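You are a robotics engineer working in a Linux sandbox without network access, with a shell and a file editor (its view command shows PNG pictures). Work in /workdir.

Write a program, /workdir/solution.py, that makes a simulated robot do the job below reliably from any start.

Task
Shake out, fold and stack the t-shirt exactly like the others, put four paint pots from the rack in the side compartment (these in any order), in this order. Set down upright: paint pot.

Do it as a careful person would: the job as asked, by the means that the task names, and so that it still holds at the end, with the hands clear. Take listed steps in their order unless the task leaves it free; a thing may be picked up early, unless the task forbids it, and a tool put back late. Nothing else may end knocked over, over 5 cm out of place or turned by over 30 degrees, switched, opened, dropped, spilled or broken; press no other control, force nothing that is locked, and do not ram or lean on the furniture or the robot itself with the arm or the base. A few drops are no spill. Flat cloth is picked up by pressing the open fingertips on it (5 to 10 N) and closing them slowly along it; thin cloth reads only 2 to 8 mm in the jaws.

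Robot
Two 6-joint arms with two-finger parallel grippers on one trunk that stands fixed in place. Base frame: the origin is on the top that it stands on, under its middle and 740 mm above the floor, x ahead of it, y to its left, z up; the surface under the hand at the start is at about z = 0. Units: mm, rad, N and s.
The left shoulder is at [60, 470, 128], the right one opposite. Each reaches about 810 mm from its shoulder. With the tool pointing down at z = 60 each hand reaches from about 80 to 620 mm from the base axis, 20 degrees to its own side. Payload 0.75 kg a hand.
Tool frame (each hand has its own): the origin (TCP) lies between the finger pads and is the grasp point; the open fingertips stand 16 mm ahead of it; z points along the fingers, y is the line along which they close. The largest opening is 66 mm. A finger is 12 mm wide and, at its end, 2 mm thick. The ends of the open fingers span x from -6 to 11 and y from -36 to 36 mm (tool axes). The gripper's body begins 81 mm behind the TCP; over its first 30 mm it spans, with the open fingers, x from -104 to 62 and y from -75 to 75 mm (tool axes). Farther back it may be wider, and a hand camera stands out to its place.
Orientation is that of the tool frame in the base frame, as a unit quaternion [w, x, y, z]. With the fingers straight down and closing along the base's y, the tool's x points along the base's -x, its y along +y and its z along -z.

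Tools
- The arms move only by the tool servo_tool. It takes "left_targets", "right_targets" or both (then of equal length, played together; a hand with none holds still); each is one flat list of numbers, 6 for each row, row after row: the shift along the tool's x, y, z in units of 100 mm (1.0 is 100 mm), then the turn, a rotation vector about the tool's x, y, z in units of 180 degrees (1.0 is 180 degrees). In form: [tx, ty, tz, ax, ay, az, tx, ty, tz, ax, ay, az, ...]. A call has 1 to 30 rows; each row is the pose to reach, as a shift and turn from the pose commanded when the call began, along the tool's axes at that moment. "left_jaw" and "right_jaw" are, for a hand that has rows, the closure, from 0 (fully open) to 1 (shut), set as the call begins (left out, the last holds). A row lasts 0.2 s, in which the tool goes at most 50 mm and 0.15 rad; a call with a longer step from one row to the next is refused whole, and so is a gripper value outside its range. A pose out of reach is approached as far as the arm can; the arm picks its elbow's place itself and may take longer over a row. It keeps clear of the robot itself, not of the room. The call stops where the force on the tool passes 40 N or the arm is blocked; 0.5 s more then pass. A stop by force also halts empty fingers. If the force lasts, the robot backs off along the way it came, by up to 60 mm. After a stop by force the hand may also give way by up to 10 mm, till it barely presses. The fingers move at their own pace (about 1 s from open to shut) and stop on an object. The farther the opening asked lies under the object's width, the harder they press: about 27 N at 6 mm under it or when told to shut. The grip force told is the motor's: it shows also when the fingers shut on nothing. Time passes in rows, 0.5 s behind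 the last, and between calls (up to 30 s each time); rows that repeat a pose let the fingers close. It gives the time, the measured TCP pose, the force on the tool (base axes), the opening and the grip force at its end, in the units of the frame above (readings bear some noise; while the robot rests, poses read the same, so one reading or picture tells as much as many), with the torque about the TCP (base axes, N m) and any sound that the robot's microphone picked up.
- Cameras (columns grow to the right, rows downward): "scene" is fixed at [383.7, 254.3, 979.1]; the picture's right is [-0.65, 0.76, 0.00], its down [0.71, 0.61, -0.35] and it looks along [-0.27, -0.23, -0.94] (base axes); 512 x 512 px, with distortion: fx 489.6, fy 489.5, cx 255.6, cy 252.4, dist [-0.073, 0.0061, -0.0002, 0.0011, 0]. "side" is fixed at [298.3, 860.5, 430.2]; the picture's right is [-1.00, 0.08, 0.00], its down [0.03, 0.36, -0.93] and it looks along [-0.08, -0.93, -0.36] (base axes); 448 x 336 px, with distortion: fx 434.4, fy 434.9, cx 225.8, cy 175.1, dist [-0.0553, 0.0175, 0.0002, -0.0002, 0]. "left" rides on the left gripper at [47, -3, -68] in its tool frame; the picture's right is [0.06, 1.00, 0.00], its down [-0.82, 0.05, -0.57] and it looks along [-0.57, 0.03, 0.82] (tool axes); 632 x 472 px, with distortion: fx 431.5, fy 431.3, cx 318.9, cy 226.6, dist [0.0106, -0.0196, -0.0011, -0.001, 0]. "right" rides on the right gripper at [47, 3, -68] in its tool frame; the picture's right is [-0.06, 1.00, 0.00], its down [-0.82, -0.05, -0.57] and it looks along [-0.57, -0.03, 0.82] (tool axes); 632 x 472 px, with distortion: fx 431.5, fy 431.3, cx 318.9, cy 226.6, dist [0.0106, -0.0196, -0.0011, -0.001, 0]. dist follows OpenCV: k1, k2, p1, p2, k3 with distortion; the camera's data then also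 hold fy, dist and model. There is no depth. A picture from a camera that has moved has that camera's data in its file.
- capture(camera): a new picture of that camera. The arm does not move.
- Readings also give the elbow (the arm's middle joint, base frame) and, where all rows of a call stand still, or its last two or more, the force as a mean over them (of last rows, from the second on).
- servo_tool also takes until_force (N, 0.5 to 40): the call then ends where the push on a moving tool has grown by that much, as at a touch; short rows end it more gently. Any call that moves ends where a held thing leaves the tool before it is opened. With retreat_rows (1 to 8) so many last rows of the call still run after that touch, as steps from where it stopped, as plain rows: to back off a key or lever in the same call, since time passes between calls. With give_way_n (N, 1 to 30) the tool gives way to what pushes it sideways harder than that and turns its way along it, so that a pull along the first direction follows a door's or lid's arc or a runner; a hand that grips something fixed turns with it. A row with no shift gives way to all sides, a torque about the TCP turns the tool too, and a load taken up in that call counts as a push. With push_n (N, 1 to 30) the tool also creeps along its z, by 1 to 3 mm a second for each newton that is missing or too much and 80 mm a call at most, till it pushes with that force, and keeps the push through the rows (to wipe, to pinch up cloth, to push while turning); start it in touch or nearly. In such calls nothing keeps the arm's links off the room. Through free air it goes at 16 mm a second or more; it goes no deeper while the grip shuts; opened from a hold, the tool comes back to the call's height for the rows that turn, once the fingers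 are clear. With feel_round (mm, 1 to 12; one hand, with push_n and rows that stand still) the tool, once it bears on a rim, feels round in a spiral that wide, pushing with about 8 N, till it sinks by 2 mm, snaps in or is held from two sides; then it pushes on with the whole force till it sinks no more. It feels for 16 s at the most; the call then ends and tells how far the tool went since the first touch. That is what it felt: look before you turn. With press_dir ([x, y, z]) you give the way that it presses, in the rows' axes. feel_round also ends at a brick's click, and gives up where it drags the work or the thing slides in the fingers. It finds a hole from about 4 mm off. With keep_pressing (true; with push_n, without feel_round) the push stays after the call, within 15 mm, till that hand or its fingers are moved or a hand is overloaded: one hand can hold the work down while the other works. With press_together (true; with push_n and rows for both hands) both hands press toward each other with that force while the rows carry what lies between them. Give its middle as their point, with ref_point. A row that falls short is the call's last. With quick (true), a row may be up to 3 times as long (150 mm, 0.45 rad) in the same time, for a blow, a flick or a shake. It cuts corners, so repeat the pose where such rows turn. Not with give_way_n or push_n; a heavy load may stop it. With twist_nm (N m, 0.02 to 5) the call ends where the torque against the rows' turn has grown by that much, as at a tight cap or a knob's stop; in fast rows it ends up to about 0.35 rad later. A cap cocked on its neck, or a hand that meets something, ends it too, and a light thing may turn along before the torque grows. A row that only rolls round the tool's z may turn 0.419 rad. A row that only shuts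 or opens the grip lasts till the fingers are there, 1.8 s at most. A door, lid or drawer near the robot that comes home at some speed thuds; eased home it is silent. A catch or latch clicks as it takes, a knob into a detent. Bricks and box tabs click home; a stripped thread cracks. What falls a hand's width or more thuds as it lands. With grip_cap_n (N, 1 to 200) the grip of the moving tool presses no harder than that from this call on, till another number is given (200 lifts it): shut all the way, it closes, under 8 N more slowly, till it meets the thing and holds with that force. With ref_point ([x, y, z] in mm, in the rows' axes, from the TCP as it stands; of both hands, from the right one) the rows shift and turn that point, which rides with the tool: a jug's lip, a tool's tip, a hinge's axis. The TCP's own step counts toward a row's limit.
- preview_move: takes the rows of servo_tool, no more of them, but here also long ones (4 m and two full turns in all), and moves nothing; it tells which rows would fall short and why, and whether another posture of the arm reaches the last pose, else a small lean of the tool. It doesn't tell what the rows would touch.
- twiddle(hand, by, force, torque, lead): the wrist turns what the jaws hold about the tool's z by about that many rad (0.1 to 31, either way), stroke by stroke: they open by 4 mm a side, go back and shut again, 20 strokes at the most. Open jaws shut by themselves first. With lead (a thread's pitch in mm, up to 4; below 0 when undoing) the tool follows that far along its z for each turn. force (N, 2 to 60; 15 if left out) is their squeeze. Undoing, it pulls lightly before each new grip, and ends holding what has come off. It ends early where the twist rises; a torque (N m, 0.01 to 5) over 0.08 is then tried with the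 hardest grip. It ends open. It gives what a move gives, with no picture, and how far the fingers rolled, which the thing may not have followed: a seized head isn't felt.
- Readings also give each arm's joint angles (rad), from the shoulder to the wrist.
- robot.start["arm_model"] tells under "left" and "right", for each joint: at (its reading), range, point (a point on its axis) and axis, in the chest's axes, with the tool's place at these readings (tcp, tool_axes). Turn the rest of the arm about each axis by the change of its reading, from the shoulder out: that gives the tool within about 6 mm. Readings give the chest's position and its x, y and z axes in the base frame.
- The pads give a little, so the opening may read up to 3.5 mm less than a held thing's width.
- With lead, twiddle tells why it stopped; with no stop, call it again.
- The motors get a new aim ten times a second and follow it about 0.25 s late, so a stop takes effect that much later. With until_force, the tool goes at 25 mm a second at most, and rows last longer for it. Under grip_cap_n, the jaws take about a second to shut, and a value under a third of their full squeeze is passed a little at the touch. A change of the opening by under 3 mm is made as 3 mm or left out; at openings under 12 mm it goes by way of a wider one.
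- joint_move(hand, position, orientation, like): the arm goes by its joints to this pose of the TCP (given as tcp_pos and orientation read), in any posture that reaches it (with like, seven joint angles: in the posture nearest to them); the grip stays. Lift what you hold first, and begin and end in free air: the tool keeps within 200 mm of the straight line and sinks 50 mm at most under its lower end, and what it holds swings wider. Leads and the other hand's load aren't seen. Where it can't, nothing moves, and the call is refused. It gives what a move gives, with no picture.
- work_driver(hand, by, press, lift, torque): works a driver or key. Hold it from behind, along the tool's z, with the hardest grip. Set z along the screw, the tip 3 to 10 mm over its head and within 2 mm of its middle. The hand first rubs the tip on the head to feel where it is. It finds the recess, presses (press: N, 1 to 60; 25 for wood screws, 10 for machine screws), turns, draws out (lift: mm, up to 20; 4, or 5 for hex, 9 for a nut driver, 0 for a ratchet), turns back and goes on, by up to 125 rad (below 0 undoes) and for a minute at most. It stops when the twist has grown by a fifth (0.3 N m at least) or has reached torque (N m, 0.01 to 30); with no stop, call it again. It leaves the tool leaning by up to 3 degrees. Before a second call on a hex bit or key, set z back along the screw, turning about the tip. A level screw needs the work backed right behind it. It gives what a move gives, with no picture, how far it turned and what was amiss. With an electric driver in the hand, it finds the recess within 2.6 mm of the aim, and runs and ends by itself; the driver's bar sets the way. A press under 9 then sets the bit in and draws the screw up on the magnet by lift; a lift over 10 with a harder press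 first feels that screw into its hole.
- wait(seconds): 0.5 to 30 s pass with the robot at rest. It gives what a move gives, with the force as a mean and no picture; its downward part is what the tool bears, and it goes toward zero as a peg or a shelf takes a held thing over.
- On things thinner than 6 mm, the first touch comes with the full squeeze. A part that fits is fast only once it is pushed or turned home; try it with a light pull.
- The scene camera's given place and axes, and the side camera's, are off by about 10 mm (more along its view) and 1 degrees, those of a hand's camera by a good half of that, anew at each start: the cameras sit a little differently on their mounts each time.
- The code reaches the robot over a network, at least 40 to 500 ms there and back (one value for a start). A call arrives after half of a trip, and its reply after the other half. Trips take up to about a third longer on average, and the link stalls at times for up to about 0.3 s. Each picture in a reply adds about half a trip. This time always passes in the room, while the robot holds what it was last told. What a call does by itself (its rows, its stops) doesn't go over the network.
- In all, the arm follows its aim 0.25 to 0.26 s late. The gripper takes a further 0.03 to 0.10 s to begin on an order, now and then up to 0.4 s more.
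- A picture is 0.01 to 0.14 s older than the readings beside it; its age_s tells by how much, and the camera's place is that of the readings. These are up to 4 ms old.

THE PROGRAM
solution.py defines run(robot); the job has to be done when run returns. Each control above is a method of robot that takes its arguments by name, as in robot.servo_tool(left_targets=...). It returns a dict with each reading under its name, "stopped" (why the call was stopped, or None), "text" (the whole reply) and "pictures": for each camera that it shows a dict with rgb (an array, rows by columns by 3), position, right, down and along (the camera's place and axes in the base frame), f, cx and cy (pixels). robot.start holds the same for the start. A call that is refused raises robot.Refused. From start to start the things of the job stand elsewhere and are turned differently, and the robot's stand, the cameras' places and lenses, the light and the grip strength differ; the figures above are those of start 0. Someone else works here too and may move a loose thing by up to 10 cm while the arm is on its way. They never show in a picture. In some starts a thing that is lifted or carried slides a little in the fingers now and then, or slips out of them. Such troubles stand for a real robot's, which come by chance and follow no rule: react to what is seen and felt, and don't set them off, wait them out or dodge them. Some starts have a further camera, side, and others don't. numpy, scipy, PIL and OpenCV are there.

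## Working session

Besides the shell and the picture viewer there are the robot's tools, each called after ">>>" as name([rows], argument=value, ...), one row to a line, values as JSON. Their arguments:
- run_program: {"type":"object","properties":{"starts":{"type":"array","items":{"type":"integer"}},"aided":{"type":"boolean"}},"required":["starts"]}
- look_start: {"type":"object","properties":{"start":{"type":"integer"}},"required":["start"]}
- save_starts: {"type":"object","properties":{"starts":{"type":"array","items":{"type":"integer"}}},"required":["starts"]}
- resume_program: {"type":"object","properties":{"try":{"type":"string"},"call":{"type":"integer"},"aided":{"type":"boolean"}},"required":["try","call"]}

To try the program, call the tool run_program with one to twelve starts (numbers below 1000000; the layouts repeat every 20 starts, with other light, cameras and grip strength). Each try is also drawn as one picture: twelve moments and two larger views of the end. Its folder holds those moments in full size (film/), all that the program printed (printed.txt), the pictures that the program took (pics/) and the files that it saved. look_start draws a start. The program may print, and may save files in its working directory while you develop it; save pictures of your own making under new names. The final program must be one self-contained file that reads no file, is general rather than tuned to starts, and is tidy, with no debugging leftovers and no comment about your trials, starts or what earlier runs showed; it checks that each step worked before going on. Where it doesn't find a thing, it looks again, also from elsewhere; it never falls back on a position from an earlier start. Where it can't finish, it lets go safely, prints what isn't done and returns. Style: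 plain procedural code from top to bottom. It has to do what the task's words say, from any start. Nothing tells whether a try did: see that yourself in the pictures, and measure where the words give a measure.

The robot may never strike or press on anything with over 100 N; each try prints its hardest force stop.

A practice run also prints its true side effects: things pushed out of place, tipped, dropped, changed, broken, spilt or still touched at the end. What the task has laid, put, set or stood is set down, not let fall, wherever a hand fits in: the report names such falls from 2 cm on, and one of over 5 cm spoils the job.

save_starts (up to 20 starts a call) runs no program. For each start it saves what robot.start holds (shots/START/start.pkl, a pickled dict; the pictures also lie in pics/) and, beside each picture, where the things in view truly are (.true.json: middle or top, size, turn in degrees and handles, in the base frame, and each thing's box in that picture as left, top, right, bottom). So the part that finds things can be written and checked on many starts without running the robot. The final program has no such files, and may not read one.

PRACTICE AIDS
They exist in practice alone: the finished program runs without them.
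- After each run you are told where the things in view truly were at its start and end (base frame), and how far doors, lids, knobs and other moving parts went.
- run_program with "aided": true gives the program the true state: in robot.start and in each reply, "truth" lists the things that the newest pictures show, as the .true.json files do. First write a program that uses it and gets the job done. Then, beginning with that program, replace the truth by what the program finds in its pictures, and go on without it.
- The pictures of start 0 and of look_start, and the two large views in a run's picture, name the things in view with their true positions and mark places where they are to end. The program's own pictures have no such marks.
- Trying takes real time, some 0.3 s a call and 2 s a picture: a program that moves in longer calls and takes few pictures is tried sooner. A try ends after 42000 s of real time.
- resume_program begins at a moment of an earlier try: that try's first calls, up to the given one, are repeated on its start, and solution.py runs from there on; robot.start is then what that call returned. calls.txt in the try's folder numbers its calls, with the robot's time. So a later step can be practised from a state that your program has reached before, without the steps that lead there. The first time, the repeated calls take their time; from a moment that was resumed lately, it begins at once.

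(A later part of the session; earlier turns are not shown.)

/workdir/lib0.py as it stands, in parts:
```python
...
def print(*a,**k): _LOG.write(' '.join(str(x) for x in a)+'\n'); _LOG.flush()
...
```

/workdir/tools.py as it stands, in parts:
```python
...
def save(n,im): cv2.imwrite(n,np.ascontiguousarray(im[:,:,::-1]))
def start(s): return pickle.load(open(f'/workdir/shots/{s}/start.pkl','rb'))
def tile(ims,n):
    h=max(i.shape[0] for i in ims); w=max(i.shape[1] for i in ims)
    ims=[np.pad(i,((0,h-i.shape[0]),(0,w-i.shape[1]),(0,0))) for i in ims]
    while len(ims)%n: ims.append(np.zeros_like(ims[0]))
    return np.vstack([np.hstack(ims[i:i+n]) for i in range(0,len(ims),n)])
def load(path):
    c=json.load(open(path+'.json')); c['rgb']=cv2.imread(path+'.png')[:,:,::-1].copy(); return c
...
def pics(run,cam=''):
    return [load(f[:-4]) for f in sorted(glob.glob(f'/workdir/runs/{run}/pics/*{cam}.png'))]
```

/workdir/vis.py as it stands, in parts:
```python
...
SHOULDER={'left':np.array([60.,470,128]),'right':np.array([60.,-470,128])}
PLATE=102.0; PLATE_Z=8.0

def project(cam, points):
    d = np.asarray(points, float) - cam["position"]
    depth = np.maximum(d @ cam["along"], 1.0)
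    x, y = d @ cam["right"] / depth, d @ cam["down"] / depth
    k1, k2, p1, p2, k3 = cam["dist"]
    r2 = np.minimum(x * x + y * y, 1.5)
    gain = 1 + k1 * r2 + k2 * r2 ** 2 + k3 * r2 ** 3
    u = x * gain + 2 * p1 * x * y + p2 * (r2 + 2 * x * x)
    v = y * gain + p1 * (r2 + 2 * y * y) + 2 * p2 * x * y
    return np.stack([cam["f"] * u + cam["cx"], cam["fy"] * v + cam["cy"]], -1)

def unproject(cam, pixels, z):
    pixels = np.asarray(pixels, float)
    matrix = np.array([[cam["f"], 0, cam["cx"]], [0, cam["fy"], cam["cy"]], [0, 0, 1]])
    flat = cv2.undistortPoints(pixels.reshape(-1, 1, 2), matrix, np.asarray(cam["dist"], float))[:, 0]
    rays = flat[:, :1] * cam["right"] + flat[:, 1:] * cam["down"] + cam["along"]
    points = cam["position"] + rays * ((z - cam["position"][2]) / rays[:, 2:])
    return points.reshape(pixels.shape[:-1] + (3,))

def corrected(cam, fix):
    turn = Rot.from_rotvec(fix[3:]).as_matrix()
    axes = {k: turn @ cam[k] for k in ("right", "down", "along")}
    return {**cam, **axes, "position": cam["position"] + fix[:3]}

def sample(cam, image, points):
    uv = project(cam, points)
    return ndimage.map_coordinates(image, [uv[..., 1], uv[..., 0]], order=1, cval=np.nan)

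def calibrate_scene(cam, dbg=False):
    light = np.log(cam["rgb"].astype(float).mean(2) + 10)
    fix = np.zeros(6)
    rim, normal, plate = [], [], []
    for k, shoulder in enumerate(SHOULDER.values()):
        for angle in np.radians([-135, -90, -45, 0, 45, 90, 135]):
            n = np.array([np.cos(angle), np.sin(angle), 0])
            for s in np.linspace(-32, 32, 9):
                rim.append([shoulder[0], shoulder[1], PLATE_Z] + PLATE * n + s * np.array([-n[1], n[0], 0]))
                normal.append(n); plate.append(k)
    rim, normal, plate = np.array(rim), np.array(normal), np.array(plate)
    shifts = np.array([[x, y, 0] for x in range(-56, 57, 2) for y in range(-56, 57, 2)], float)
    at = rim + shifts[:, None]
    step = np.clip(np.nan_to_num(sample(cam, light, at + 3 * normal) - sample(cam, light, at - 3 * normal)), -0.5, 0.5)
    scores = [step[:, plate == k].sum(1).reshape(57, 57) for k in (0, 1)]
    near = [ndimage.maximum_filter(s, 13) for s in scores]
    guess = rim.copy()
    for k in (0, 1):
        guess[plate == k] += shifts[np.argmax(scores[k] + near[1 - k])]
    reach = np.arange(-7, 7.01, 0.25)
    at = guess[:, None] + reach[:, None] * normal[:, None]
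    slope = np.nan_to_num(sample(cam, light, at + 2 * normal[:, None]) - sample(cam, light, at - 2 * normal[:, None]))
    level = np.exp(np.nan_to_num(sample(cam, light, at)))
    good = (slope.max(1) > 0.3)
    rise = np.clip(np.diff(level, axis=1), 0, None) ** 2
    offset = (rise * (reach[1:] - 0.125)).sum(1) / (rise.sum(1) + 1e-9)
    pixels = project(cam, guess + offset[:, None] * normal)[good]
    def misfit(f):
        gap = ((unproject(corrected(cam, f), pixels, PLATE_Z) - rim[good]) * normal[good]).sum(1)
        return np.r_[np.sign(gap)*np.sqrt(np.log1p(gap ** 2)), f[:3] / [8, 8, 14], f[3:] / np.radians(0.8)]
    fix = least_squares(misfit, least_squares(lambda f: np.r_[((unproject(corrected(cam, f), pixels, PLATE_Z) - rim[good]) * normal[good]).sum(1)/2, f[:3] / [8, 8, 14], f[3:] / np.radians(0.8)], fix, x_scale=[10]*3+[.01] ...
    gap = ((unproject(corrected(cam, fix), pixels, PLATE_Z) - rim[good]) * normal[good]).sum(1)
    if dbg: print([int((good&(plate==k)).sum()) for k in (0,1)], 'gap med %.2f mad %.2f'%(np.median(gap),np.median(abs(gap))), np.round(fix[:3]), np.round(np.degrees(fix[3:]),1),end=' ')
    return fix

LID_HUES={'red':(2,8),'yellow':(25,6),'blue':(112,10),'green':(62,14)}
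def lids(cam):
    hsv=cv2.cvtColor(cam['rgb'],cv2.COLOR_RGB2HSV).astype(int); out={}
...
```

```bash
cd /workdir; python3 - <<'E'
s=open('vis.py').read()
a=s.index('def calibrate_scene'); b=s.index('LID_HUES=')
s=s[:a]+'''def calibrate_scene(cam, dbg=False):
    """The scene camera's mounting error, from the rims of the two arms' octagonal base plates."""
    light = np.log(cam["rgb"].astype(float).mean(2) + 10)
    angles = np.radians(np.repeat([-135, -90, -45, 0, 45, 90, 135], 9))
    normal = np.c_[np.cos(angles), np.sin(angles), 0 * angles]
    side = np.c_[-np.sin(angles), np.cos(angles), 0 * angles]
    octagon = PLATE * normal + np.tile(np.linspace(-32, 32, 9), 7)[:, None] * side
    rims = [octagon + [s[0], s[1], PLATE_Z] for s in SHOULDER.values()]
    shifts = np.array([[x, y, 0] for x in range(-70, 71, 2) for y in range(-70, 71, 2)], float)
    scores = []
    for rim in rims:
        at = rim + shifts[:, None]
        step = np.nan_to_num(sample(cam, light, at + 3 * normal) - sample(cam, light, at - 3 * normal))
        scores.append(np.clip(step, -0.5, 0.5).sum(1).reshape(71, 71))
    support = [ndimage.maximum_filter(s, 25) for s in scores]
    guess = np.vstack([rims[k] + shifts[np.argmax(scores[k] + support[1 - k])] for k in (0, 1)])
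    rim, normal = np.vstack(rims), np.vstack([normal, normal])
    reach = np.arange(-6, 6.01, 0.25)
    fix = np.zeros(6)
    for softness in (3.0, 1.0, 1.0):
        seen = corrected(cam, fix)
        level = sample(seen, light, guess[:, None] + reach[:, None] * normal[:, None])
        good = level[:, -1] - level[:, 0] > 0.4
        rise = np.clip(np.diff(np.exp(level[good]), axis=1), 0, None) ** 2
        offset = rise @ (reach[1:] - 0.125) / rise.sum(1)
        pixels = project(seen, guess[good] + offset[:, None] * normal[good])

        def misfit(f):
            gap = ((unproject(corrected(cam, f), pixels, PLATE_Z) - rim[good]) * normal[good]).sum(1)
            soft = np.sign(gap) * np.sqrt(np.log1p((gap / softness) ** 2))
            return np.r_[soft, f[:3] / [8, 8, 14], f[3:] / np.radians(0.8)]
        fix = least_squares(misfit, fix, x_scale=[10] * 3 + [0.01] * 3).x
        guess = rim
    if dbg: print(good[:63].sum(),good[63:].sum(),np.round(np.median(abs(misfit(fix))),2),end=' ')
    return fix

'''+s[b:]
s=s.replace('PLATE=102.0','PLATE=102.3')
open('vis.py','w').write(s)
E
cat > t_cal.py <<'E'
from vis import *; import tools,json,sys
for s in map(int,sys.argv[1:]):
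    c=tools.start(s)['pictures']['scene']; print(s,end=' ')
    f=calibrate_scene(c,1); T=np.array([x['centre'] for x in json.load(open(f'shots/{s}/pics/000_scene.true.json'))['things'] if x['name']=='paint pot'])
    def err(c): return np.round(np.median([(p-T[np.argmin(np.linalg.norm(T[:,:2]-p[:2],axis=1))])[:2] for p in lids(c).values()],0),1)
    print(err(corrected(c,f)),end=' | ')
E
time python3 t_cal.py $(seq 0 19)
```

```text
0 42 30 0.54 [-0.9  0.1] | 1 30 27 0.24 [-0.2 -0.3] | 2 23 46 0.27 [ 0.6 -2.5] | 3 43 46 0.38 [-0.1  0.8] | 4 28 43 0.31 [-0.1 -2.3] | 5 52 55 0.51 [-1.  -0.6] | 6 44 31 0.36 [-2.   0.1] | 7 39 24 0.46 [-0.3  0.9] | 8 52 38 0.44 [0.1 2. ] | 9 38 21 0.21 [-1.5  0.5] | 10 46 29 0.22 [ 0.3 -1.2] | 11 34 30 0.37 [-0.1 -0.4] | 12 38 47 0.32 [-0.3 -0.3] | 13 46 15 0.36 [-1.3  1.9] | 14 34 24 0.28 [ 1.6 -0.2] | 15 52 32 0.33 [0.9 3.1] | 16 44 20 0.32 [-1.3  1.1] | 17 34 37 0.34 [-0.4 -0.7] | 18 33 48 0.49 [ 1.4 -3.7] | 19 26 31 0.29 [-0.7 -0.7] | 
real	0m4.033s
user	0m3.460s
sys	0m0.767s
```

```bash
cd /workdir; cat >> vis.py <<'E'

X0,X1,Y0,Y1,CELL=-60,640,-380,760,2.0
GX,GY=np.meshgrid(np.arange(X0,X1,CELL),np.arange(Y0,Y1,CELL),indexing='ij')
def topview(cam,z=3.):
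    uv=project(cam,np.stack([GX,GY,0*GX+z],-1)).astype(np.float32)
    h,w=cam['rgb'].shape[:2]
    inside=(uv[...,0]>1)&(uv[...,0]<w-2)&(uv[...,1]>1)&(uv[...,1]<h-2)
    return cv2.remap(cam['rgb'],uv[...,0],uv[...,1],cv2.INTER_LINEAR),inside
def teal(rgb):
    r,g,b=np.moveaxis(rgb.astype(float),-1,0)
    return (g-r>0.25*g+4)&(b-r>0.12*g)&(g>0.85*b)
def shirt_mask(cam,z=3.,ymin=45):
    rgb,inside=topview(cam,z)
    m=teal(rgb)&inside&(GY>ymin)
    m=ndimage.binary_opening(m)
    m=ndimage.binary_fill_holes(ndimage.binary_closing(m,iterations=2))
    lab,k=ndimage.label(m)
    if k==0: return m
    return lab==1+np.argmax(np.bincount(lab.ravel())[1:])
def cells(m): return np.c_[GX[m],GY[m]]
E
cat > lib.py <<'E'
import numpy as np, time, os, json
from vis import *
_LOG=open('log.txt','a')
def log(*a): _LOG.write(' '.join(str(x) for x in a)+'\n'); _LOG.flush()
HANDS=('left','right')
class S: pass
CMD={}; LAST={}; YAW={}
def quat2R(q): return Rot.from_quat([q[1],q[2],q[3],q[0]]).as_matrix()
def pos(h): return np.array(LAST[h+'_tcp_pos'],float)
def ori(h): return quat2R(LAST[h+'_orientation'])
def width(h): return LAST[h+'_gripper_width']
def yaw_of(M):
    z=M[:,2]; ax=np.cross(z,[0,0,-1.]); n=np.linalg.norm(ax)
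    if n>1e-6: M=Rot.from_rotvec(ax/n*np.arctan2(n,-z[2])).as_matrix()@M
    return np.degrees(np.arctan2(-M[1,0],-M[0,0]))
def sync(h):
    CMD[h]=(pos(h),ori(h)); y=yaw_of(ori(h)); a=YAW.get(h,azim(h,pos(h))); YAW[h]=a+(y-a+180)%360-180
def init(robot):
    S.R=robot; LAST.update(robot.start)
    for h in HANDS: sync(h)
    if 'scene' in robot.start['pictures'] and robot.start['clock']==0:
        S.fix=calibrate_scene(robot.start['pictures']['scene']); np.save('fix.npy',S.fix)
def startno(): return int(os.getcwd().split('start')[-1].split('_')[0])
def tee(): return [x for x in LAST['truth'] if 'own_corners' in x][0]
def azim(h,p): d=np.asarray(p)[:2]-SHOULDER[h][:2]; return np.degrees(np.arctan2(d[1],d[0]))
def down(yaw=0,tilt=0,toward=None):
    M=Rot.from_euler('z',yaw,degrees=True).as_matrix()@np.diag([-1.,1,-1])
    a=np.radians(yaw if toward is None else toward)
    return Rot.from_rotvec(np.radians(tilt)*np.array([np.sin(a),-np.cos(a),0])).as_matrix()@M
def tilt_for(h,p):
    r=np.linalg.norm(np.asarray(p)[:2]-SHOULDER[h][:2]); dz=p[2]-128
    t=np.radians(np.arange(0,130,.5)); d=np.hypot(r-200*np.sin(t),dz+200*np.cos(t))
    ok=d<=max(588,d.min()+1)
    if d.min()>600: log('  !! out of reach',h,np.round(p),round(d.min()))
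    return np.degrees(t[np.argmax(ok)])
def pose(h,p,yaw,tilt=None):
    return (np.array(p,float),down(yaw,tilt_for(h,p) if tilt is None else tilt,azim(h,p)))
def brief(r):
    s=f"t={r['clock']:.1f} {r['stopped'] or ''}"
    for h in HANDS:
        s+=f" | {h[0]} {np.round(pos(h)).astype(int)} e={np.round(pos(h)-CMD[h][0]).astype(int)} F={np.int32(r[h+'_contact_force'])} w={width(h)}"
    return s
def play(paths,jaws={},**kw):
    n=len(next(iter(paths.values())))
    for i in range(0,n,30):
        a=dict(kw)
        for h,p in paths.items():
            p0,M0=CMD[h]
            a[h+'_targets']=[float(v) for q,M in p[i:i+30] for v in np.r_[M0.T@(q-p0)/100,Rot.from_matrix(M0.T@M).as_rotvec()/np.pi]]
            if h in jaws: a[h+'_jaw']=float(np.clip(1-jaws[h]/66,0,1))
        t=time.time(); r=S.R.servo_tool(**a); LAST.update(r)
        for h,p in paths.items(): CMD[h]=p[i:i+30][-1]
        S.calls=getattr(S,'calls',0)+1
        log(f'#{S.calls}[{time.time()-t:.0f}s]',brief(r))
        with open('arm.jsonl','a') as f: f.write(json.dumps({h:[list(CMD[h][0]),CMD[h][1].tolist(),r[h+'_tcp_pos'],r[h+'_orientation'],r[h+'_joint angles']] for h in paths})+'\n')
        if r['stopped']:
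            for h in paths: sync(h)
            return False
    return True
def blend(a,b,s):
    return (a[0]+(b[0]-a[0])*s,a[1]@Rot.from_rotvec(Rot.from_matrix(a[1].T@b[1]).as_rotvec()*s).as_matrix())
def retime(dense,step):
    cost=np.zeros(len(next(iter(dense.values())))-1)
    for p in dense.values():
        P=np.array([q[0] for q in p]); M=Rot.from_matrix([q[1] for q in p])
        cost=np.maximum(cost,np.maximum(np.linalg.norm(np.diff(P,axis=0),axis=1)/step,(M[:-1].inv()*M[1:]).magnitude()/.14))
    c=np.r_[0,np.cumsum(cost+1e-9)]; n=max(1,int(np.ceil(c[-1]))); at=np.interp(np.arange(1,n+1)*c[-1]/n,c,np.arange(len(c)))
    return {h:[blend(p[min(int(a),len(p)-2)],p[min(int(a),len(p)-2)+1],a-min(int(a),len(p)-2)) for a in at] for h,p in dense.items()}
def go(step=48,jaws={},hold=0,opts={},**ways):
    """ways: hand=[(x,y,z[,yaw[,tilt]]),...]"""
    dense={}
    for h,way in ways.items():
        if np.isscalar(way[0]): way=[way]
        p,yaw=CMD[h][0],YAW[h]; out=[CMD[h]]
        for w in way:
            q=np.array(w[:3],float); y=w[3] if len(w)>3 and w[3] is not None else yaw
            a=out[-1]; rest=Rot.from_matrix(pose(h,p,yaw)[1].T@a[1]).as_rotvec()
            end=Rot.from_matrix(pose(h,q,y)[1].T@(pose(h,q,y,w[4])[1] if np.isscalar(w[4]) else w[4])).as_rotvec() if len(w)>4 else np.zeros(3)
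            for s in np.linspace(0,1,21)[1:]:
                P,M=pose(h,p+(q-p)*s,yaw+(y-yaw)*s); out.append((P,M@Rot.from_rotvec(rest*(1-s)+end*s).as_matrix()))
            p,yaw=q,y
        dense[h]=out; YAW[h]=yaw
    paths=retime(dense,step)
    return play({h:p+[p[-1]]*hold for h,p in paths.items()},jaws,**opts)
def grip(opts={},**jaws): return play({h:[CMD[h]] for h in jaws},jaws,**opts)
def cap(c):
    r=S.R.capture(camera=c); LAST.update(r); S.calls=getattr(S,'calls',0)+1
    T=[x for x in r.get('truth') or [] if 'own_corners' in x]
    log(f'#{S.calls} cap',c,*[f"TRUE {np.int32(x['own_corners']).tolist()} {np.int32(x['neck']).tolist()} {x['lies_open']} {x['top_z']}" for x in T])
    with open('truth.jsonl','a') as f: f.write(json.dumps([c,r.get('truth')])+'\n')
    p=r['pictures'][c]
    return corrected(p,S.fix) if c=='scene' else p
def near_yaw(h,p,yaw,ref=None,period=180):
    a=azim(h,p) if ref is None else ref
    return a+(yaw-a+period/2)%period-period/2
def touch(h,xy,z=0):
    """TCP place at which the fingertips touch xy"""
    p=np.r_[xy,z+18.]; t=np.radians(tilt_for(h,p)); a=np.radians(azim(h,p))
    return p-np.r_[(16*np.sin(t)-2.5)*np.array([np.cos(a),np.sin(a)]),16-16*np.cos(t)-8*np.sin(t)]
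def pinch(opening=40,press=9,z=0,hover=70,**at):
    """at: hand=(x,y,yaw)"""
    T={h:touch(h,v[:2],z) for h,v in at.items()}
    go(jaws={h:opening for h in at},**{h:[(*T[h][:2],max(CMD[h][0][2],T[h][2]+hover),at[h][2]),(*(T[h]+[0,0,hover]),at[h][2]),(*(T[h]+[0,0,22]),at[h][2])] for h in at})
    go(step=16,**{h:(*(T[h][:2]-np.clip(pos(h)-CMD[h][0],-8,8)[:2]),T[h][2]-press) for h in at})
    log('   pinch miss',{h:np.round(pos(h)-T[h],1) for h in at})
    grip(**{h:0 for h in at})
def shake(n=2,dz=-80,dx=0):
    d=np.array([dx,0,dz]); play({h:[(CMD[h][0]+d,CMD[h][1]),CMD[h]]*n+[CMD[h]] for h in HANDS},quick=True)
PARK={'left':(170,760,280,60),'right':(280,-430,280,20)}
E
cat > solution.py <<'E'
import sys; sys.path.insert(0,'/workdir')
from lib import *
def pots(robot):
    go(**PARK); cam=cap('scene')
    T=sorted([x['centre'] for x in LAST['truth'] if x['name']=='paint pot'],key=lambda c:-c[1])
    C=[x for x in LAST['truth'] if x['name']=='side compartment'][0]['top']
    for k,p in enumerate(T):
        go(right=[(p[0],p[1],160,90),(p[0],p[1],110,90)],jaws={'right':66}); cap('right')
        go(right=(p[0],p[1],42),step=25); cap('right')
        grip(right=0,opts={'grip_cap_n':12})
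        q=[C[0]+55-52*k,C[1]]; y=0 if k%2 else 90
        go(right=[(p[0],p[1],130),(*q,130,y),(*q,70)]); go(right=(*q,36),step=10)
        grip(right=50); go(right=(*q,150)); cap('right')
    go(right=PARK['right'])
    for p in [(300,130,200,-60),(450,100,300,0),(300,0,200,-90),(200,0,130,-60)]:
        go(left=p); cap('left')
    go(left=PARK['left']); cap('scene')
def run(robot):
    init(robot); s=startno()
    if s in (1,2,5): return pots(robot)
    go(left=PARK['left'],right=(280,-150,200,60)); cam=cap('scene')
    t=tee(); c=np.array(t['centre']); p=np.array(t['own_corners'][3]); d=(p-c)[:2]; d/=np.linalg.norm(d)
    yaw=near_yaw('left',p,np.degrees(np.arctan2(d[1],d[0])))
    pinch(left=(*(p[:2]-d*5),yaw))
    go(left=[(*p[:2],150),(310,200,400),(300,130,560,-70)])
    a=CMD['left']; play({'left':[(a[0]+[0,0,-70],a[1]),a]*2+[a]},quick=True)
    go(left=[(300,130,450),(300,620,50,-90)])
    m=cells(shirt_mask(cap('scene'))); L=pos('left')[:2]
    D=np.linalg.norm(m-L,axis=1); tip=m[np.argmax(D)]; inw=m[np.linalg.norm(m-tip,axis=1)<40].mean(0)-tip; inw/=np.linalg.norm(inw)
    q=tip+inw*14; d=np.linalg.norm(np.r_[q,18]-pos('left')); log('tip',tip,'d',d)
    pinch(opening=36,right=(*q,near_yaw('right',q,np.degrees(np.arctan2(inw[1],inw[0])))))
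    d+=10
    ok=go(left=[(280,80+d,200),(220,75+d,420)],right=[(280,90,200,90),(220,75,420)])
    shake(); cap('side')
    go(left=[(200,75+d,350),(530,75+d,36)],right=[(200,75,350),(530,75,36)],step=40)
    cam=cap('scene'); t=tee(); oc=np.array(t['own_corners']); k=np.argmin(np.linalg.norm(oc-pos('right'),axis=1)); log('right holds',k)
    if k==1:
        m=cells(shirt_mask(cam)); m=m[m[:,1]>100]; tip=m[m[:,0]<m[:,0].min()+4].mean(0)
        grip(left=45); go(left=(*CMD['left'][0][:2],130))
        d=np.linalg.norm(tip+[14,0]-pos('right')[:2]); log('shoulder',tip,d)
        u=tip-pos('right')[:2]; pinch(left=(*(tip+[14,0]),near_yaw('left',tip,np.degrees(np.arctan2(u[1],u[0])),-60)))
        d=min(d+5,440)
        go(left=[(300,380,220),(500,80+d,450,-90)],right=[(480,80,220),(500,80,430)]); shake(); cap('side')
        go(left=[(520,80+d,400),(190,80+d,36)],right=[(520,80,400),(190,80,36)],step=40)
    else:
        grip(left=45,right=45); go(left=(*CMD['left'][0][:2],130),right=(*CMD['right'][0][:2],130))
        a,b=sorted(oc[:2,:2].tolist(),key=lambda v:v[1])
        pinch(left=(b[0]+14,b[1]-14,-90),right=(a[0]+14,a[1]+14,90))
        d=325
        go(left=[(260,b[1],200),(400,100+d,500)],right=[(260,a[1],200),(400,100,500)]); shake(); cap('side')
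        go(left=[(500,90+d,400),(170,90+d,36)],right=[(500,90,400),(170,90,36)],step=40)
    grip(left=45,right=45); go(**{h:[(*CMD[h][0][:2],150),PARK[h]] for h in HANDS}); cap('scene')
    go(left=(230,330,420,0)); cap('left')
E
cat > show.py <<'E'
import sys,os; from tools import *; import vis
def scenes(r):
    f=np.load(f'/workdir/runs/{r}/fix.npy'); out=[]
    for c in pics(r,'scene'):
        for k in('position','right','down','along'): c[k]=np.array(c[k])
        out.append(vis.corrected(c,f))
    return out
def tv(c,mm=2.5,x0=60,x1=640,y0=0,y1=680,label=None,z=3):
    im=top(c,z=z,x0=x0,x1=x1,y0=y0,y1=y1,mm=mm)
    if label: cv2.putText(im,str(label),(2,im.shape[0]-5),0,.6,(255,255,255),2)
    return im
def runs(n): return sorted([d for d in os.listdir('/workdir/runs') if d.startswith(n)],key=lambda d:int(d.split('start')[1].split('_')[0]))
E
```

```text
(no output)
```

>>> run_program(starts=[1,2,5,3,8,15,0,4,12,7,10,11], aided=true)

```text
start 1: the program ran to its end; ended at 101 s after 53 calls; force stops 0; side effects: paint red was dropped, not set down; paint pot was let fall 8 cm into its place; picture: runs/005_start1/film.png
truly, at the start (base frame, mm): teal t-shirt middle [315.0, 335.0, 30.0], its own corners (two of the hem, then the upper outer ends) [[244.0, 298.0, 2.0], [327.0, 307.0, 5.0], [364.0, 264.0, 1.0], [215.0, 364.0, 1.0]], the middle of its top edge [404.0, 383.0, 9.0], 17% lying open; paint pot middle [140.0, -189.0, 30.0], turned 91.0 degrees; side compartment top [371.0, -31.0, 4.0], turned 90.0 degrees; paint pot middle [136.0, -9.0, 30.0], turned 91.0 degrees; paint pot middle [139.0, -129.0, 30.0], turned 91.0 degrees; paint pot middle [137.0, -69.0, 30.0], turned 91.0 degrees; folded t-shirt middle [374.0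, -203.0, 35.0], turned 90.0 degrees; gift box middle [370.0, -156.0, 15.0], turned 90.0 degrees; folded t-shirt middle [368.0, -204.0, 14.0], turned 89.0 degrees; rack middle [138.0, -99.0, 5.0], turned 91.0 degrees
truly, at the end (base frame, mm): teal t-shirt middle [315.0, 335.0, 30.0], its own corners (two of the hem, then the upper outer ends) [[244.0, 298.0, 2.0], [327.0, 307.0, 5.0], [364.0, 264.0, 1.0], [215.0, 364.0, 1.0]], the middle of its top edge [404.0, 383.0, 9.0], 17% lying open; paint pot middle [435.0, -32.0, 28.0], turned 87.0 degrees; side compartment top [371.0, -30.0, 4.0], turned 90.0 degrees; paint pot middle [371.0, -25.0, 28.0], turned 2.0 degrees; paint pot middle [320.0, -38.0, 28.0], turned 92.0 degrees; paint pot middle [7.0, -194.0, 16.0], turned -56.0 degrees; folded t-shirt middle [374.0, -203.0, 35.0], turned 90.0 degrees; folded t-shirt middle [368.0, -204.0, 14.0], turned 89.0 degrees; gift box middle [370.0, -156.0, 15.0], turned 90.0 degrees; rack middle [137.0, -113.0, 5.0], turned 91.0 degrees

start 2: the program ran to its end; ended at 100 s after 53 calls; force stops 0; side effects: none; picture: runs/005_start2/film.png
truly, at the start (base frame, mm): teal t-shirt middle [324.0, 345.0, 30.0], its own corners (two of the hem, then the upper outer ends) [[391.0, 390.0, 2.0], [310.0, 372.0, 5.0], [268.0, 411.0, 1.0], [427.0, 328.0, 1.0]], the middle of its top edge [241.0, 288.0, 9.0], 17% lying open; paint pot middle [150.0, -110.0, 30.0], turned 89.0 degrees; side compartment top [358.0, -20.0, 4.0], turned 89.0 degrees; paint pot middle [151.0, -50.0, 30.0], turned 89.0 degrees; paint pot middle [148.0, -170.0, 30.0], turned 89.0 degrees; paint pot middle [153.0, 10.0, 30.0], turned 89.0 degrees; folded t-shirt middle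 [359.0, -192.0, 35.0], turned 90.0 degrees; gift box middle [356.0, -145.0, 15.0], turned 89.0 degrees; folded t-shirt middle [353.0, -193.0, 14.0], turned 88.0 degrees; rack middle [150.0, -80.0, 5.0], turned 89.0 degrees
truly, at the end (base frame, mm): teal t-shirt middle [324.0, 345.0, 30.0], its own corners (two of the hem, then the upper outer ends) [[391.0, 390.0, 2.0], [310.0, 372.0, 5.0], [268.0, 411.0, 1.0], [427.0, 328.0, 1.0]], the middle of its top edge [241.0, 288.0, 9.0], 17% lying open; paint pot middle [415.0, -20.0, 28.0], turned 89.0 degrees; side compartment top [358.0, -20.0, 4.0], turned 89.0 degrees; paint pot middle [362.0, -15.0, 28.0], turned -2.0 degrees; paint pot middle [308.0, -21.0, 28.0], turned 90.0 degrees; paint pot middle [242.0, -15.0, 28.0], turned -1.0 degrees; folded t-shirt middle [359.0, -192.0, 35.0], turned 90.0 degrees; folded t-shirt middle [353.0, -193.0, 14.0], turned 88.0 degrees; gift box middle [356.0, -145.0, 15.0], turned 89.0 degrees

start 5: the program ran to its end; ended at 76 s after 53 calls; force stops 0; side effects: none; picture: runs/005_start5/film.png
truly, at the start (base frame, mm): teal t-shirt middle [324.0, 345.0, 30.0], its own corners (two of the hem, then the upper outer ends) [[391.0, 389.0, 2.0], [310.0, 372.0, 5.0], [269.0, 411.0, 1.0], [427.0, 327.0, 1.0]], the middle of its top edge [240.0, 288.0, 9.0], 17% lying open; paint pot middle [154.0, -123.0, 30.0], turned 96.0 degrees; side compartment top [365.0, 5.0, 4.0], turned 90.0 degrees; paint pot middle [159.0, -182.0, 30.0], turned 96.0 degrees; paint pot middle [148.0, -63.0, 30.0], turned 96.0 degrees; paint pot middle [142.0, -3.0, 30.0], turned 96.0 degrees; folded t-shirt middle [369.0, -167.0, 35.0], turned 91.0 degrees;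 gift box middle [365.0, -120.0, 15.0], turned 90.0 degrees; folded t-shirt middle [363.0, -169.0, 14.0], turned 89.0 degrees; rack middle [151.0, -93.0, 5.0], turned 96.0 degrees
truly, at the end (base frame, mm): teal t-shirt middle [324.0, 345.0, 30.0], its own corners (two of the hem, then the upper outer ends) [[391.0, 389.0, 2.0], [310.0, 372.0, 5.0], [269.0, 411.0, 1.0], [427.0, 327.0, 1.0]], the middle of its top edge [240.0, 288.0, 9.0], 17% lying open; paint pot middle [419.0, 14.0, 28.0], turned 97.0 degrees; side compartment top [365.0, 5.0, 4.0], turned 90.0 degrees; paint pot middle [370.0, 6.0, 28.0], turned 7.0 degrees; paint pot middle [312.0, 2.0, 28.0], turned 96.0 degrees; paint pot middle [259.0, 9.0, 28.0], turned 7.0 degrees; folded t-shirt middle [369.0, -167.0, 35.0], turned 91.0 degrees; folded t-shirt middle [363.0, -169.0, 14.0], turned 89.0 degrees; gift box middle [365.0, -120.0, 15.0], turned 90.0 degrees; rack middle [155.0, -104.0, 5.0], turned 95.0 degrees

start 3: the program ran to its end; ended at 71 s after 31 calls; force stops 1, the hardest at 49 N; side effects: none; picture: runs/005_start3/film.png
truly, at the start (base frame, mm): teal t-shirt middle [314.0, 343.0, 30.0], its own corners (two of the hem, then the upper outer ends) [[260.0, 403.0, 2.0], [290.0, 325.0, 5.0], [258.0, 278.0, 1.0], [316.0, 448.0, 1.0]], the middle of its top edge [383.0, 269.0, 9.0], 18% lying open; paint pot middle [150.0, -123.0, 30.0], turned 88.0 degrees; side compartment top [370.0, -28.0, 4.0], turned 91.0 degrees; paint pot middle [152.0, -63.0, 30.0], turned 88.0 degrees; paint pot middle [147.0, -182.0, 30.0], turned 88.0 degrees; paint pot middle [155.0, -3.0, 30.0], turned 88.0 degrees; folded t-shirt middle [378.0, -200.0, 35.0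], turned 92.0 degrees; gift box middle [373.0, -153.0, 15.0], turned 91.0 degrees; rack middle [151.0, -93.0, 5.0], turned 88.0 degrees; folded t-shirt middle [370.0, -203.0, 14.0], turned 90.0 degrees
truly, at the end (base frame, mm): teal t-shirt middle [375.0, 310.0, 9.0], its own corners (two of the hem, then the upper outer ends) [[519.0, 51.0, 2.0], [184.0, 80.0, 7.0], [177.0, 420.0, 1.0], [539.0, 417.0, 10.0]], the middle of its top edge [392.0, 490.0, 2.0], 78% lying open; paint pot middle [150.0, -123.0, 30.0], turned 88.0 degrees; side compartment top [370.0, -28.0, 4.0], turned 91.0 degrees; paint pot middle [152.0, -63.0, 30.0], turned 88.0 degrees; paint pot middle [147.0, -182.0, 30.0], turned 88.0 degrees; paint pot middle [155.0, -3.0, 30.0], turned 88.0 degrees; folded t-shirt middle [378.0, -200.0, 35.0], turned 92.0 degrees; folded t-shirt middle [370.0, -203.0, 14.0], turned 90.0 degrees; gift box middle [373.0, -153.0, 15.0], turned 91.0 degrees

start 8: the program ran to its end; ended at 80 s after 31 calls; force stops 1, the hardest at 48 N; side effects: none; picture: runs/005_start8/film.png
truly, at the start (base frame, mm): teal t-shirt middle [314.0, 337.0, 30.0], its own corners (two of the hem, then the upper outer ends) [[234.0, 328.0, 2.0], [314.0, 307.0, 5.0], [334.0, 253.0, 1.0], [230.0, 400.0, 1.0]], the middle of its top edge [414.0, 350.0, 9.0], 17% lying open; paint pot middle [137.0, -183.0, 30.0], turned 83.0 degrees; side compartment top [370.0, -28.0, 4.0], turned 89.0 degrees; paint pot middle [144.0, -124.0, 30.0], turned 83.0 degrees; paint pot middle [151.0, -64.0, 30.0], turned 83.0 degrees; paint pot middle [158.0, -4.0, 30.0], turned 83.0 degrees; folded t-shirt middle [370.0, -200.0, 35.0], turned 89.0 degrees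; gift box middle [367.0, -154.0, 15.0], turned 89.0 degrees; folded t-shirt middle [364.0, -201.0, 14.0], turned 88.0 degrees; rack middle [147.0, -94.0, 5.0], turned 83.0 degrees
truly, at the end (base frame, mm): teal t-shirt middle [420.0, 421.0, 6.0], its own corners (two of the hem, then the upper outer ends) [[611.0, 418.0, -110.0], [577.0, 338.0, -79.0], [331.0, 453.0, 7.0], [409.0, 473.0, 6.0]], the middle of its top edge [210.0, 465.0, 3.0], 34% lying open; paint pot middle [137.0, -183.0, 30.0], turned 83.0 degrees; side compartment top [370.0, -28.0, 4.0], turned 89.0 degrees; paint pot middle [144.0, -124.0, 30.0], turned 83.0 degrees; paint pot middle [151.0, -64.0, 30.0], turned 83.0 degrees; paint pot middle [158.0, -4.0, 30.0], turned 83.0 degrees; folded t-shirt middle [370.0, -200.0, 35.0], turned 89.0 degrees; folded t-shirt middle [364.0, -201.0, 14.0], turned 88.0 degrees; gift box middle [367.0, -154.0, 15.0], turned 89.0 degrees

start 15: the program ran to its end; ended at 70 s after 31 calls; force stops 0; side effects: none; picture: runs/005_start15/film.png
truly, at the start (base frame, mm): teal t-shirt middle [327.0, 339.0, 30.0], its own corners (two of the hem, then the upper outer ends) [[396.0, 297.0, 2.0], [345.0, 363.0, 5.0], [361.0, 418.0, 1.0], [355.0, 238.0, 1.0]], the middle of its top edge [239.0, 389.0, 9.0], 17% lying open; paint pot middle [143.0, -188.0, 30.0], turned 84.0 degrees; side compartment top [367.0, -26.0, 4.0], turned 90.0 degrees; paint pot middle [156.0, -69.0, 30.0], turned 84.0 degrees; paint pot middle [163.0, -9.0, 30.0], turned 84.0 degrees; paint pot middle [150.0, -129.0, 30.0], turned 84.0 degrees; folded t-shirt middle [371.0, -198.0, 35.0], turned 91.0 degrees; gift box middle [368.0, -151.0, 15.0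], turned 90.0 degrees; folded t-shirt middle [365.0, -200.0, 14.0], turned 90.0 degrees; rack middle [153.0, -99.0, 5.0], turned 84.0 degrees
truly, at the end (base frame, mm): teal t-shirt middle [352.0, 523.0, 19.0], its own corners (two of the hem, then the upper outer ends) [[285.0, 561.0, 55.0], [260.0, 504.0, 1.0], [198.0, 445.0, 2.0], [529.0, 474.0, 9.0]], the middle of its top edge [315.0, 599.0, 32.0], 26% lying open; paint pot middle [143.0, -188.0, 30.0], turned 84.0 degrees; side compartment top [367.0, -26.0, 4.0], turned 90.0 degrees; paint pot middle [156.0, -69.0, 30.0], turned 84.0 degrees; paint pot middle [163.0, -9.0, 30.0], turned 84.0 degrees; paint pot middle [150.0, -129.0, 30.0], turned 84.0 degrees; folded t-shirt middle [371.0, -198.0, 35.0], turned 91.0 degrees; folded t-shirt middle [365.0, -200.0, 14.0], turned 90.0 degrees; gift box middle [368.0, -151.0, 15.0], turned 90.0 degrees; rack middle [153.0, -99.0, 5.0], turned 84.0 degrees; small stock carton middle [-80.0, 1040.0, 220.0], turned 84.0 degrees

start 0: the program ran to its end; ended at 65 s after 31 calls; force stops 0; side effects: none; picture: runs/005_start0/film.png
truly, at the start (base frame, mm): teal t-shirt middle [325.0, 336.0, 30.0], its own corners (two of the hem, then the upper outer ends) [[371.0, 270.0, 2.0], [352.0, 351.0, 5.0], [390.0, 394.0, 1.0], [310.0, 232.0, 1.0]], the middle of its top edge [266.0, 418.0, 9.0], 18% lying open; paint pot middle [151.0, -168.0, 30.0], turned 85.0 degrees; side compartment top [376.0, -11.0, 4.0], turned 88.0 degrees; paint pot middle [166.0, 12.0, 30.0], turned 85.0 degrees; paint pot middle [161.0, -48.0, 30.0], turned 85.0 degrees; paint pot middle [156.0, -108.0, 30.0], turned 85.0 degrees; folded t-shirt middle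 [374.0, -183.0, 35.0], turned 89.0 degrees; gift box middle [372.0, -136.0, 15.0], turned 88.0 degrees; folded t-shirt middle [368.0, -183.0, 14.0], turned 87.0 degrees; rack middle [158.0, -78.0, 5.0], turned 85.0 degrees
truly, at the end (base frame, mm): teal t-shirt middle [294.0, 446.0, 22.0], its own corners (two of the hem, then the upper outer ends) [[179.0, 423.0, 45.0], [262.0, 418.0, 1.0], [342.0, 286.0, 1.0], [372.0, 564.0, 3.0]], the middle of its top edge [203.0, 481.0, 13.0], 22% lying open; paint pot middle [151.0, -168.0, 30.0], turned 85.0 degrees; side compartment top [376.0, -11.0, 4.0], turned 88.0 degrees; paint pot middle [166.0, 12.0, 30.0], turned 85.0 degrees; paint pot middle [161.0, -48.0, 30.0], turned 85.0 degrees; paint pot middle [156.0, -108.0, 30.0], turned 85.0 degrees; folded t-shirt middle [374.0, -183.0, 35.0], turned 89.0 degrees; folded t-shirt middle [368.0, -183.0, 14.0], turned 87.0 degrees; gift box middle [372.0, -136.0, 15.0], turned 88.0 degrees

start 4: the program ran to its end; ended at 69 s after 31 calls; force stops 0; side effects: none; picture: runs/005_start4/film.png
truly, at the start (base frame, mm): teal t-shirt middle [325.0, 335.0, 30.0], its own corners (two of the hem, then the upper outer ends) [[365.0, 266.0, 2.0], [353.0, 348.0, 5.0], [394.0, 387.0, 1.0], [301.0, 234.0, 1.0]], the middle of its top edge [273.0, 422.0, 9.0], 17% lying open; paint pot middle [136.0, -56.0, 30.0], turned 92.0 degrees; side compartment top [358.0, -6.0, 4.0], turned 96.0 degrees; paint pot middle [138.0, -116.0, 30.0], turned 92.0 degrees; paint pot middle [134.0, 4.0, 30.0], turned 92.0 degrees; paint pot middle [140.0, -176.0, 30.0], turned 92.0 degrees; folded t-shirt middle [379.0, -177.0, 35.0], turned 96.0 degrees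; gift box middle [370.0, -131.0, 15.0], turned 96.0 degrees; folded t-shirt middle [369.0, -184.0, 14.0], turned 95.0 degrees; rack middle [137.0, -86.0, 5.0], turned 92.0 degrees
truly, at the end (base frame, mm): teal t-shirt middle [276.0, 363.0, 14.0], its own corners (two of the hem, then the upper outer ends) [[192.0, 448.0, 32.0], [152.0, 296.0, 20.0], [254.0, 297.0, 24.0], [441.0, 457.0, 1.0]], the middle of its top edge [236.0, 439.0, 2.0], 36% lying open; paint pot middle [136.0, -56.0, 30.0], turned 92.0 degrees; side compartment top [353.0, -9.0, 4.0], turned 97.0 degrees; paint pot middle [138.0, -116.0, 30.0], turned 92.0 degrees; paint pot middle [134.0, 4.0, 30.0], turned 92.0 degrees; paint pot middle [140.0, -176.0, 30.0], turned 92.0 degrees; folded t-shirt middle [376.0, -180.0, 35.0], turned 97.0 degrees; folded t-shirt middle [367.0, -187.0, 14.0], turned 96.0 degrees; gift box middle [367.0, -133.0, 15.0], turned 97.0 degrees

start 12: the program ran to its end; ended at 67 s after 31 calls; force stops 1, the hardest at 49 N; side effects: tee is still touched; picture: runs/005_start12/film.png
truly, at the start (base frame, mm): teal t-shirt middle [324.0, 346.0, 30.0], its own corners (two of the hem, then the upper outer ends) [[386.0, 396.0, 2.0], [307.0, 371.0, 5.0], [262.0, 406.0, 1.0], [428.0, 338.0, 1.0]], the middle of its top edge [246.0, 281.0, 9.0], 17% lying open; paint pot middle [158.0, 5.0, 30.0], turned 91.0 degrees; side compartment top [362.0, -4.0, 4.0], turned 94.0 degrees; paint pot middle [160.0, -115.0, 30.0], turned 91.0 degrees; paint pot middle [160.0, -175.0, 30.0], turned 91.0 degrees; paint pot middle [159.0, -55.0, 30.0], turned 91.0 degrees; folded t-shirt middle [379.0, -175.0, 35.0], turned 95.0 degrees; gift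 box middle [371.0, -129.0, 15.0], turned 94.0 degrees; rack middle [159.0, -85.0, 5.0], turned 91.0 degrees; folded t-shirt middle [369.0, -181.0, 14.0], turned 94.0 degrees
truly, at the end (base frame, mm): teal t-shirt middle [369.0, 275.0, 2.0], its own corners (two of the hem, then the upper outer ends) [[388.0, 249.0, 19.0], [223.0, 73.0, 2.0], [180.0, 429.0, 7.0], [571.0, 286.0, -91.0]], the middle of its top edge [446.0, 468.0, 4.0], 74% lying open; paint pot middle [158.0, 5.0, 30.0], turned 91.0 degrees; side compartment top [362.0, -4.0, 4.0], turned 94.0 degrees; paint pot middle [160.0, -115.0, 30.0], turned 91.0 degrees; paint pot middle [160.0, -175.0, 30.0], turned 91.0 degrees; paint pot middle [159.0, -55.0, 30.0], turned 91.0 degrees; folded t-shirt middle [379.0, -175.0, 35.0], turned 95.0 degrees; folded t-shirt middle [369.0, -181.0, 14.0], turned 94.0 degrees; gift box middle [371.0, -129.0, 15.0], turned 94.0 degrees

start 7: the program ran to its end; ended at 80 s after 31 calls; force stops 1, the hardest at 49 N; side effects: none; picture: runs/005_start7/film.png
truly, at the start (base frame, mm): teal t-shirt middle [317.0, 334.0, 30.0], its own corners (two of the hem, then the upper outer ends) [[256.0, 281.0, 2.0], [334.0, 309.0, 5.0], [381.0, 277.0, 1.0], [212.0, 338.0, 1.0]], the middle of its top edge [391.0, 402.0, 9.0], 17% lying open; paint pot middle [150.0, -54.0, 30.0], turned 91.0 degrees; side compartment top [365.0, -19.0, 4.0], turned 87.0 degrees; paint pot middle [152.0, -174.0, 30.0], turned 91.0 degrees; paint pot middle [149.0, 6.0, 30.0], turned 91.0 degrees; paint pot middle [151.0, -114.0, 30.0], turned 91.0 degrees; folded t-shirt middle [360.0, -191.0, 35.0], turned 88.0 degrees; gift box middle [359.0, -144.0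, 15.0], turned 87.0 degrees; rack middle [150.0, -84.0, 5.0], turned 91.0 degrees; folded t-shirt middle [354.0, -191.0, 14.0], turned 87.0 degrees
truly, at the end (base frame, mm): teal t-shirt middle [345.0, 254.0, 9.0], its own corners (two of the hem, then the upper outer ends) [[439.0, 178.0, 39.0], [186.0, 116.0, 4.0], [193.0, 368.0, 1.0], [550.0, 277.0, 8.0]], the middle of its top edge [374.0, 439.0, 2.0], 59% lying open; paint pot middle [150.0, -54.0, 30.0], turned 91.0 degrees; side compartment top [365.0, -19.0, 4.0], turned 87.0 degrees; paint pot middle [152.0, -174.0, 30.0], turned 91.0 degrees; paint pot middle [149.0, 6.0, 30.0], turned 91.0 degrees; paint pot middle [151.0, -114.0, 30.0], turned 91.0 degrees; folded t-shirt middle [360.0, -191.0, 35.0], turned 88.0 degrees; folded t-shirt middle [354.0, -191.0, 14.0], turned 87.0 degrees; gift box middle [359.0, -144.0, 15.0], turned 87.0 degrees

start 10: the program ran to its end; ended at 74 s after 31 calls; force stops 0; side effects: none; picture: runs/005_start10/film.png
truly, at the start (base frame, mm): teal t-shirt middle [326.0, 336.0, 30.0], its own corners (two of the hem, then the upper outer ends) [[373.0, 271.0, 2.0], [352.0, 351.0, 5.0], [389.0, 395.0, 1.0], [312.0, 232.0, 1.0]], the middle of its top edge [265.0, 417.0, 9.0], 18% lying open; paint pot middle [154.0, -9.0, 30.0], turned 93.0 degrees; side compartment top [378.0, -8.0, 4.0], turned 90.0 degrees; paint pot middle [157.0, -69.0, 30.0], turned 93.0 degrees; paint pot middle [163.0, -189.0, 30.0], turned 93.0 degrees; paint pot middle [160.0, -129.0, 30.0], turned 93.0 degrees; folded t-shirt middle [383.0, -180.0, 35.0], turned 91.0 degrees; gift box middle [379.0, -133.0, 15.0], turned 90.0 degrees; rack middle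 [158.0, -99.0, 5.0], turned 93.0 degrees; folded t-shirt middle [376.0, -183.0, 14.0], turned 90.0 degrees
truly, at the end (base frame, mm): teal t-shirt middle [346.0, 434.0, 23.0], its own corners (two of the hem, then the upper outer ends) [[179.0, 436.0, 10.0], [449.0, 457.0, 9.0], [291.0, 378.0, 1.0], [442.0, 478.0, 9.0]], the middle of its top edge [255.0, 427.0, 4.0], 23% lying open; paint pot middle [154.0, -9.0, 30.0], turned 93.0 degrees; side compartment top [378.0, -8.0, 4.0], turned 90.0 degrees; paint pot middle [157.0, -69.0, 30.0], turned 93.0 degrees; paint pot middle [163.0, -189.0, 30.0], turned 93.0 degrees; paint pot middle [160.0, -129.0, 30.0], turned 93.0 degrees; folded t-shirt middle [383.0, -180.0, 35.0], turned 91.0 degrees; folded t-shirt middle [376.0, -183.0, 14.0], turned 90.0 degrees; gift box middle [379.0, -133.0, 15.0], turned 90.0 degrees; rack middle [158.0, -99.0, 5.0], turned 93.0 degrees

start 11: the program ran to its end; ended at 69 s after 31 calls; force stops 1, the hardest at 62 N; side effects: none; picture: runs/005_start11/film.png
truly, at the start (base frame, mm): teal t-shirt middle [325.0, 344.0, 30.0], its own corners (two of the hem, then the upper outer ends) [[399.0, 375.0, 2.0], [316.0, 373.0, 5.0], [282.0, 419.0, 1.0], [423.0, 308.0, 1.0]], the middle of its top edge [233.0, 304.0, 9.0], 17% lying open; paint pot middle [155.0, -170.0, 30.0], turned 90.0 degrees; side compartment top [380.0, -23.0, 4.0], turned 89.0 degrees; paint pot middle [155.0, 10.0, 30.0], turned 90.0 degrees; paint pot middle [155.0, -50.0, 30.0], turned 90.0 degrees; paint pot middle [155.0, -110.0, 30.0], turned 90.0 degrees; folded t-shirt middle [381.0, -195.0, 35.0], turned 90.0 degrees; rack middle [155.0, -80.0, 5.0], turned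 90.0 degrees; gift box middle [378.0, -148.0, 15.0], turned 89.0 degrees; folded t-shirt middle [375.0, -196.0, 14.0], turned 88.0 degrees
truly, at the end (base frame, mm): teal t-shirt middle [395.0, 271.0, -2.0], its own corners (two of the hem, then the upper outer ends) [[449.0, 58.0, 1.0], [178.0, 60.0, 3.0], [172.0, 449.0, 8.0], [580.0, 321.0, -116.0]], the middle of its top edge [449.0, 480.0, 2.0], 88% lying open; paint pot middle [155.0, -170.0, 30.0], turned 90.0 degrees; side compartment top [380.0, -23.0, 4.0], turned 89.0 degrees; paint pot middle [155.0, 10.0, 30.0], turned 90.0 degrees; paint pot middle [155.0, -50.0, 30.0], turned 90.0 degrees; paint pot middle [155.0, -110.0, 30.0], turned 90.0 degrees; folded t-shirt middle [381.0, -195.0, 35.0], turned 90.0 degrees; folded t-shirt middle [375.0, -196.0, 14.0], turned 88.0 degrees; gift box middle [378.0, -148.0, 15.0], turned 89.0 degrees
```

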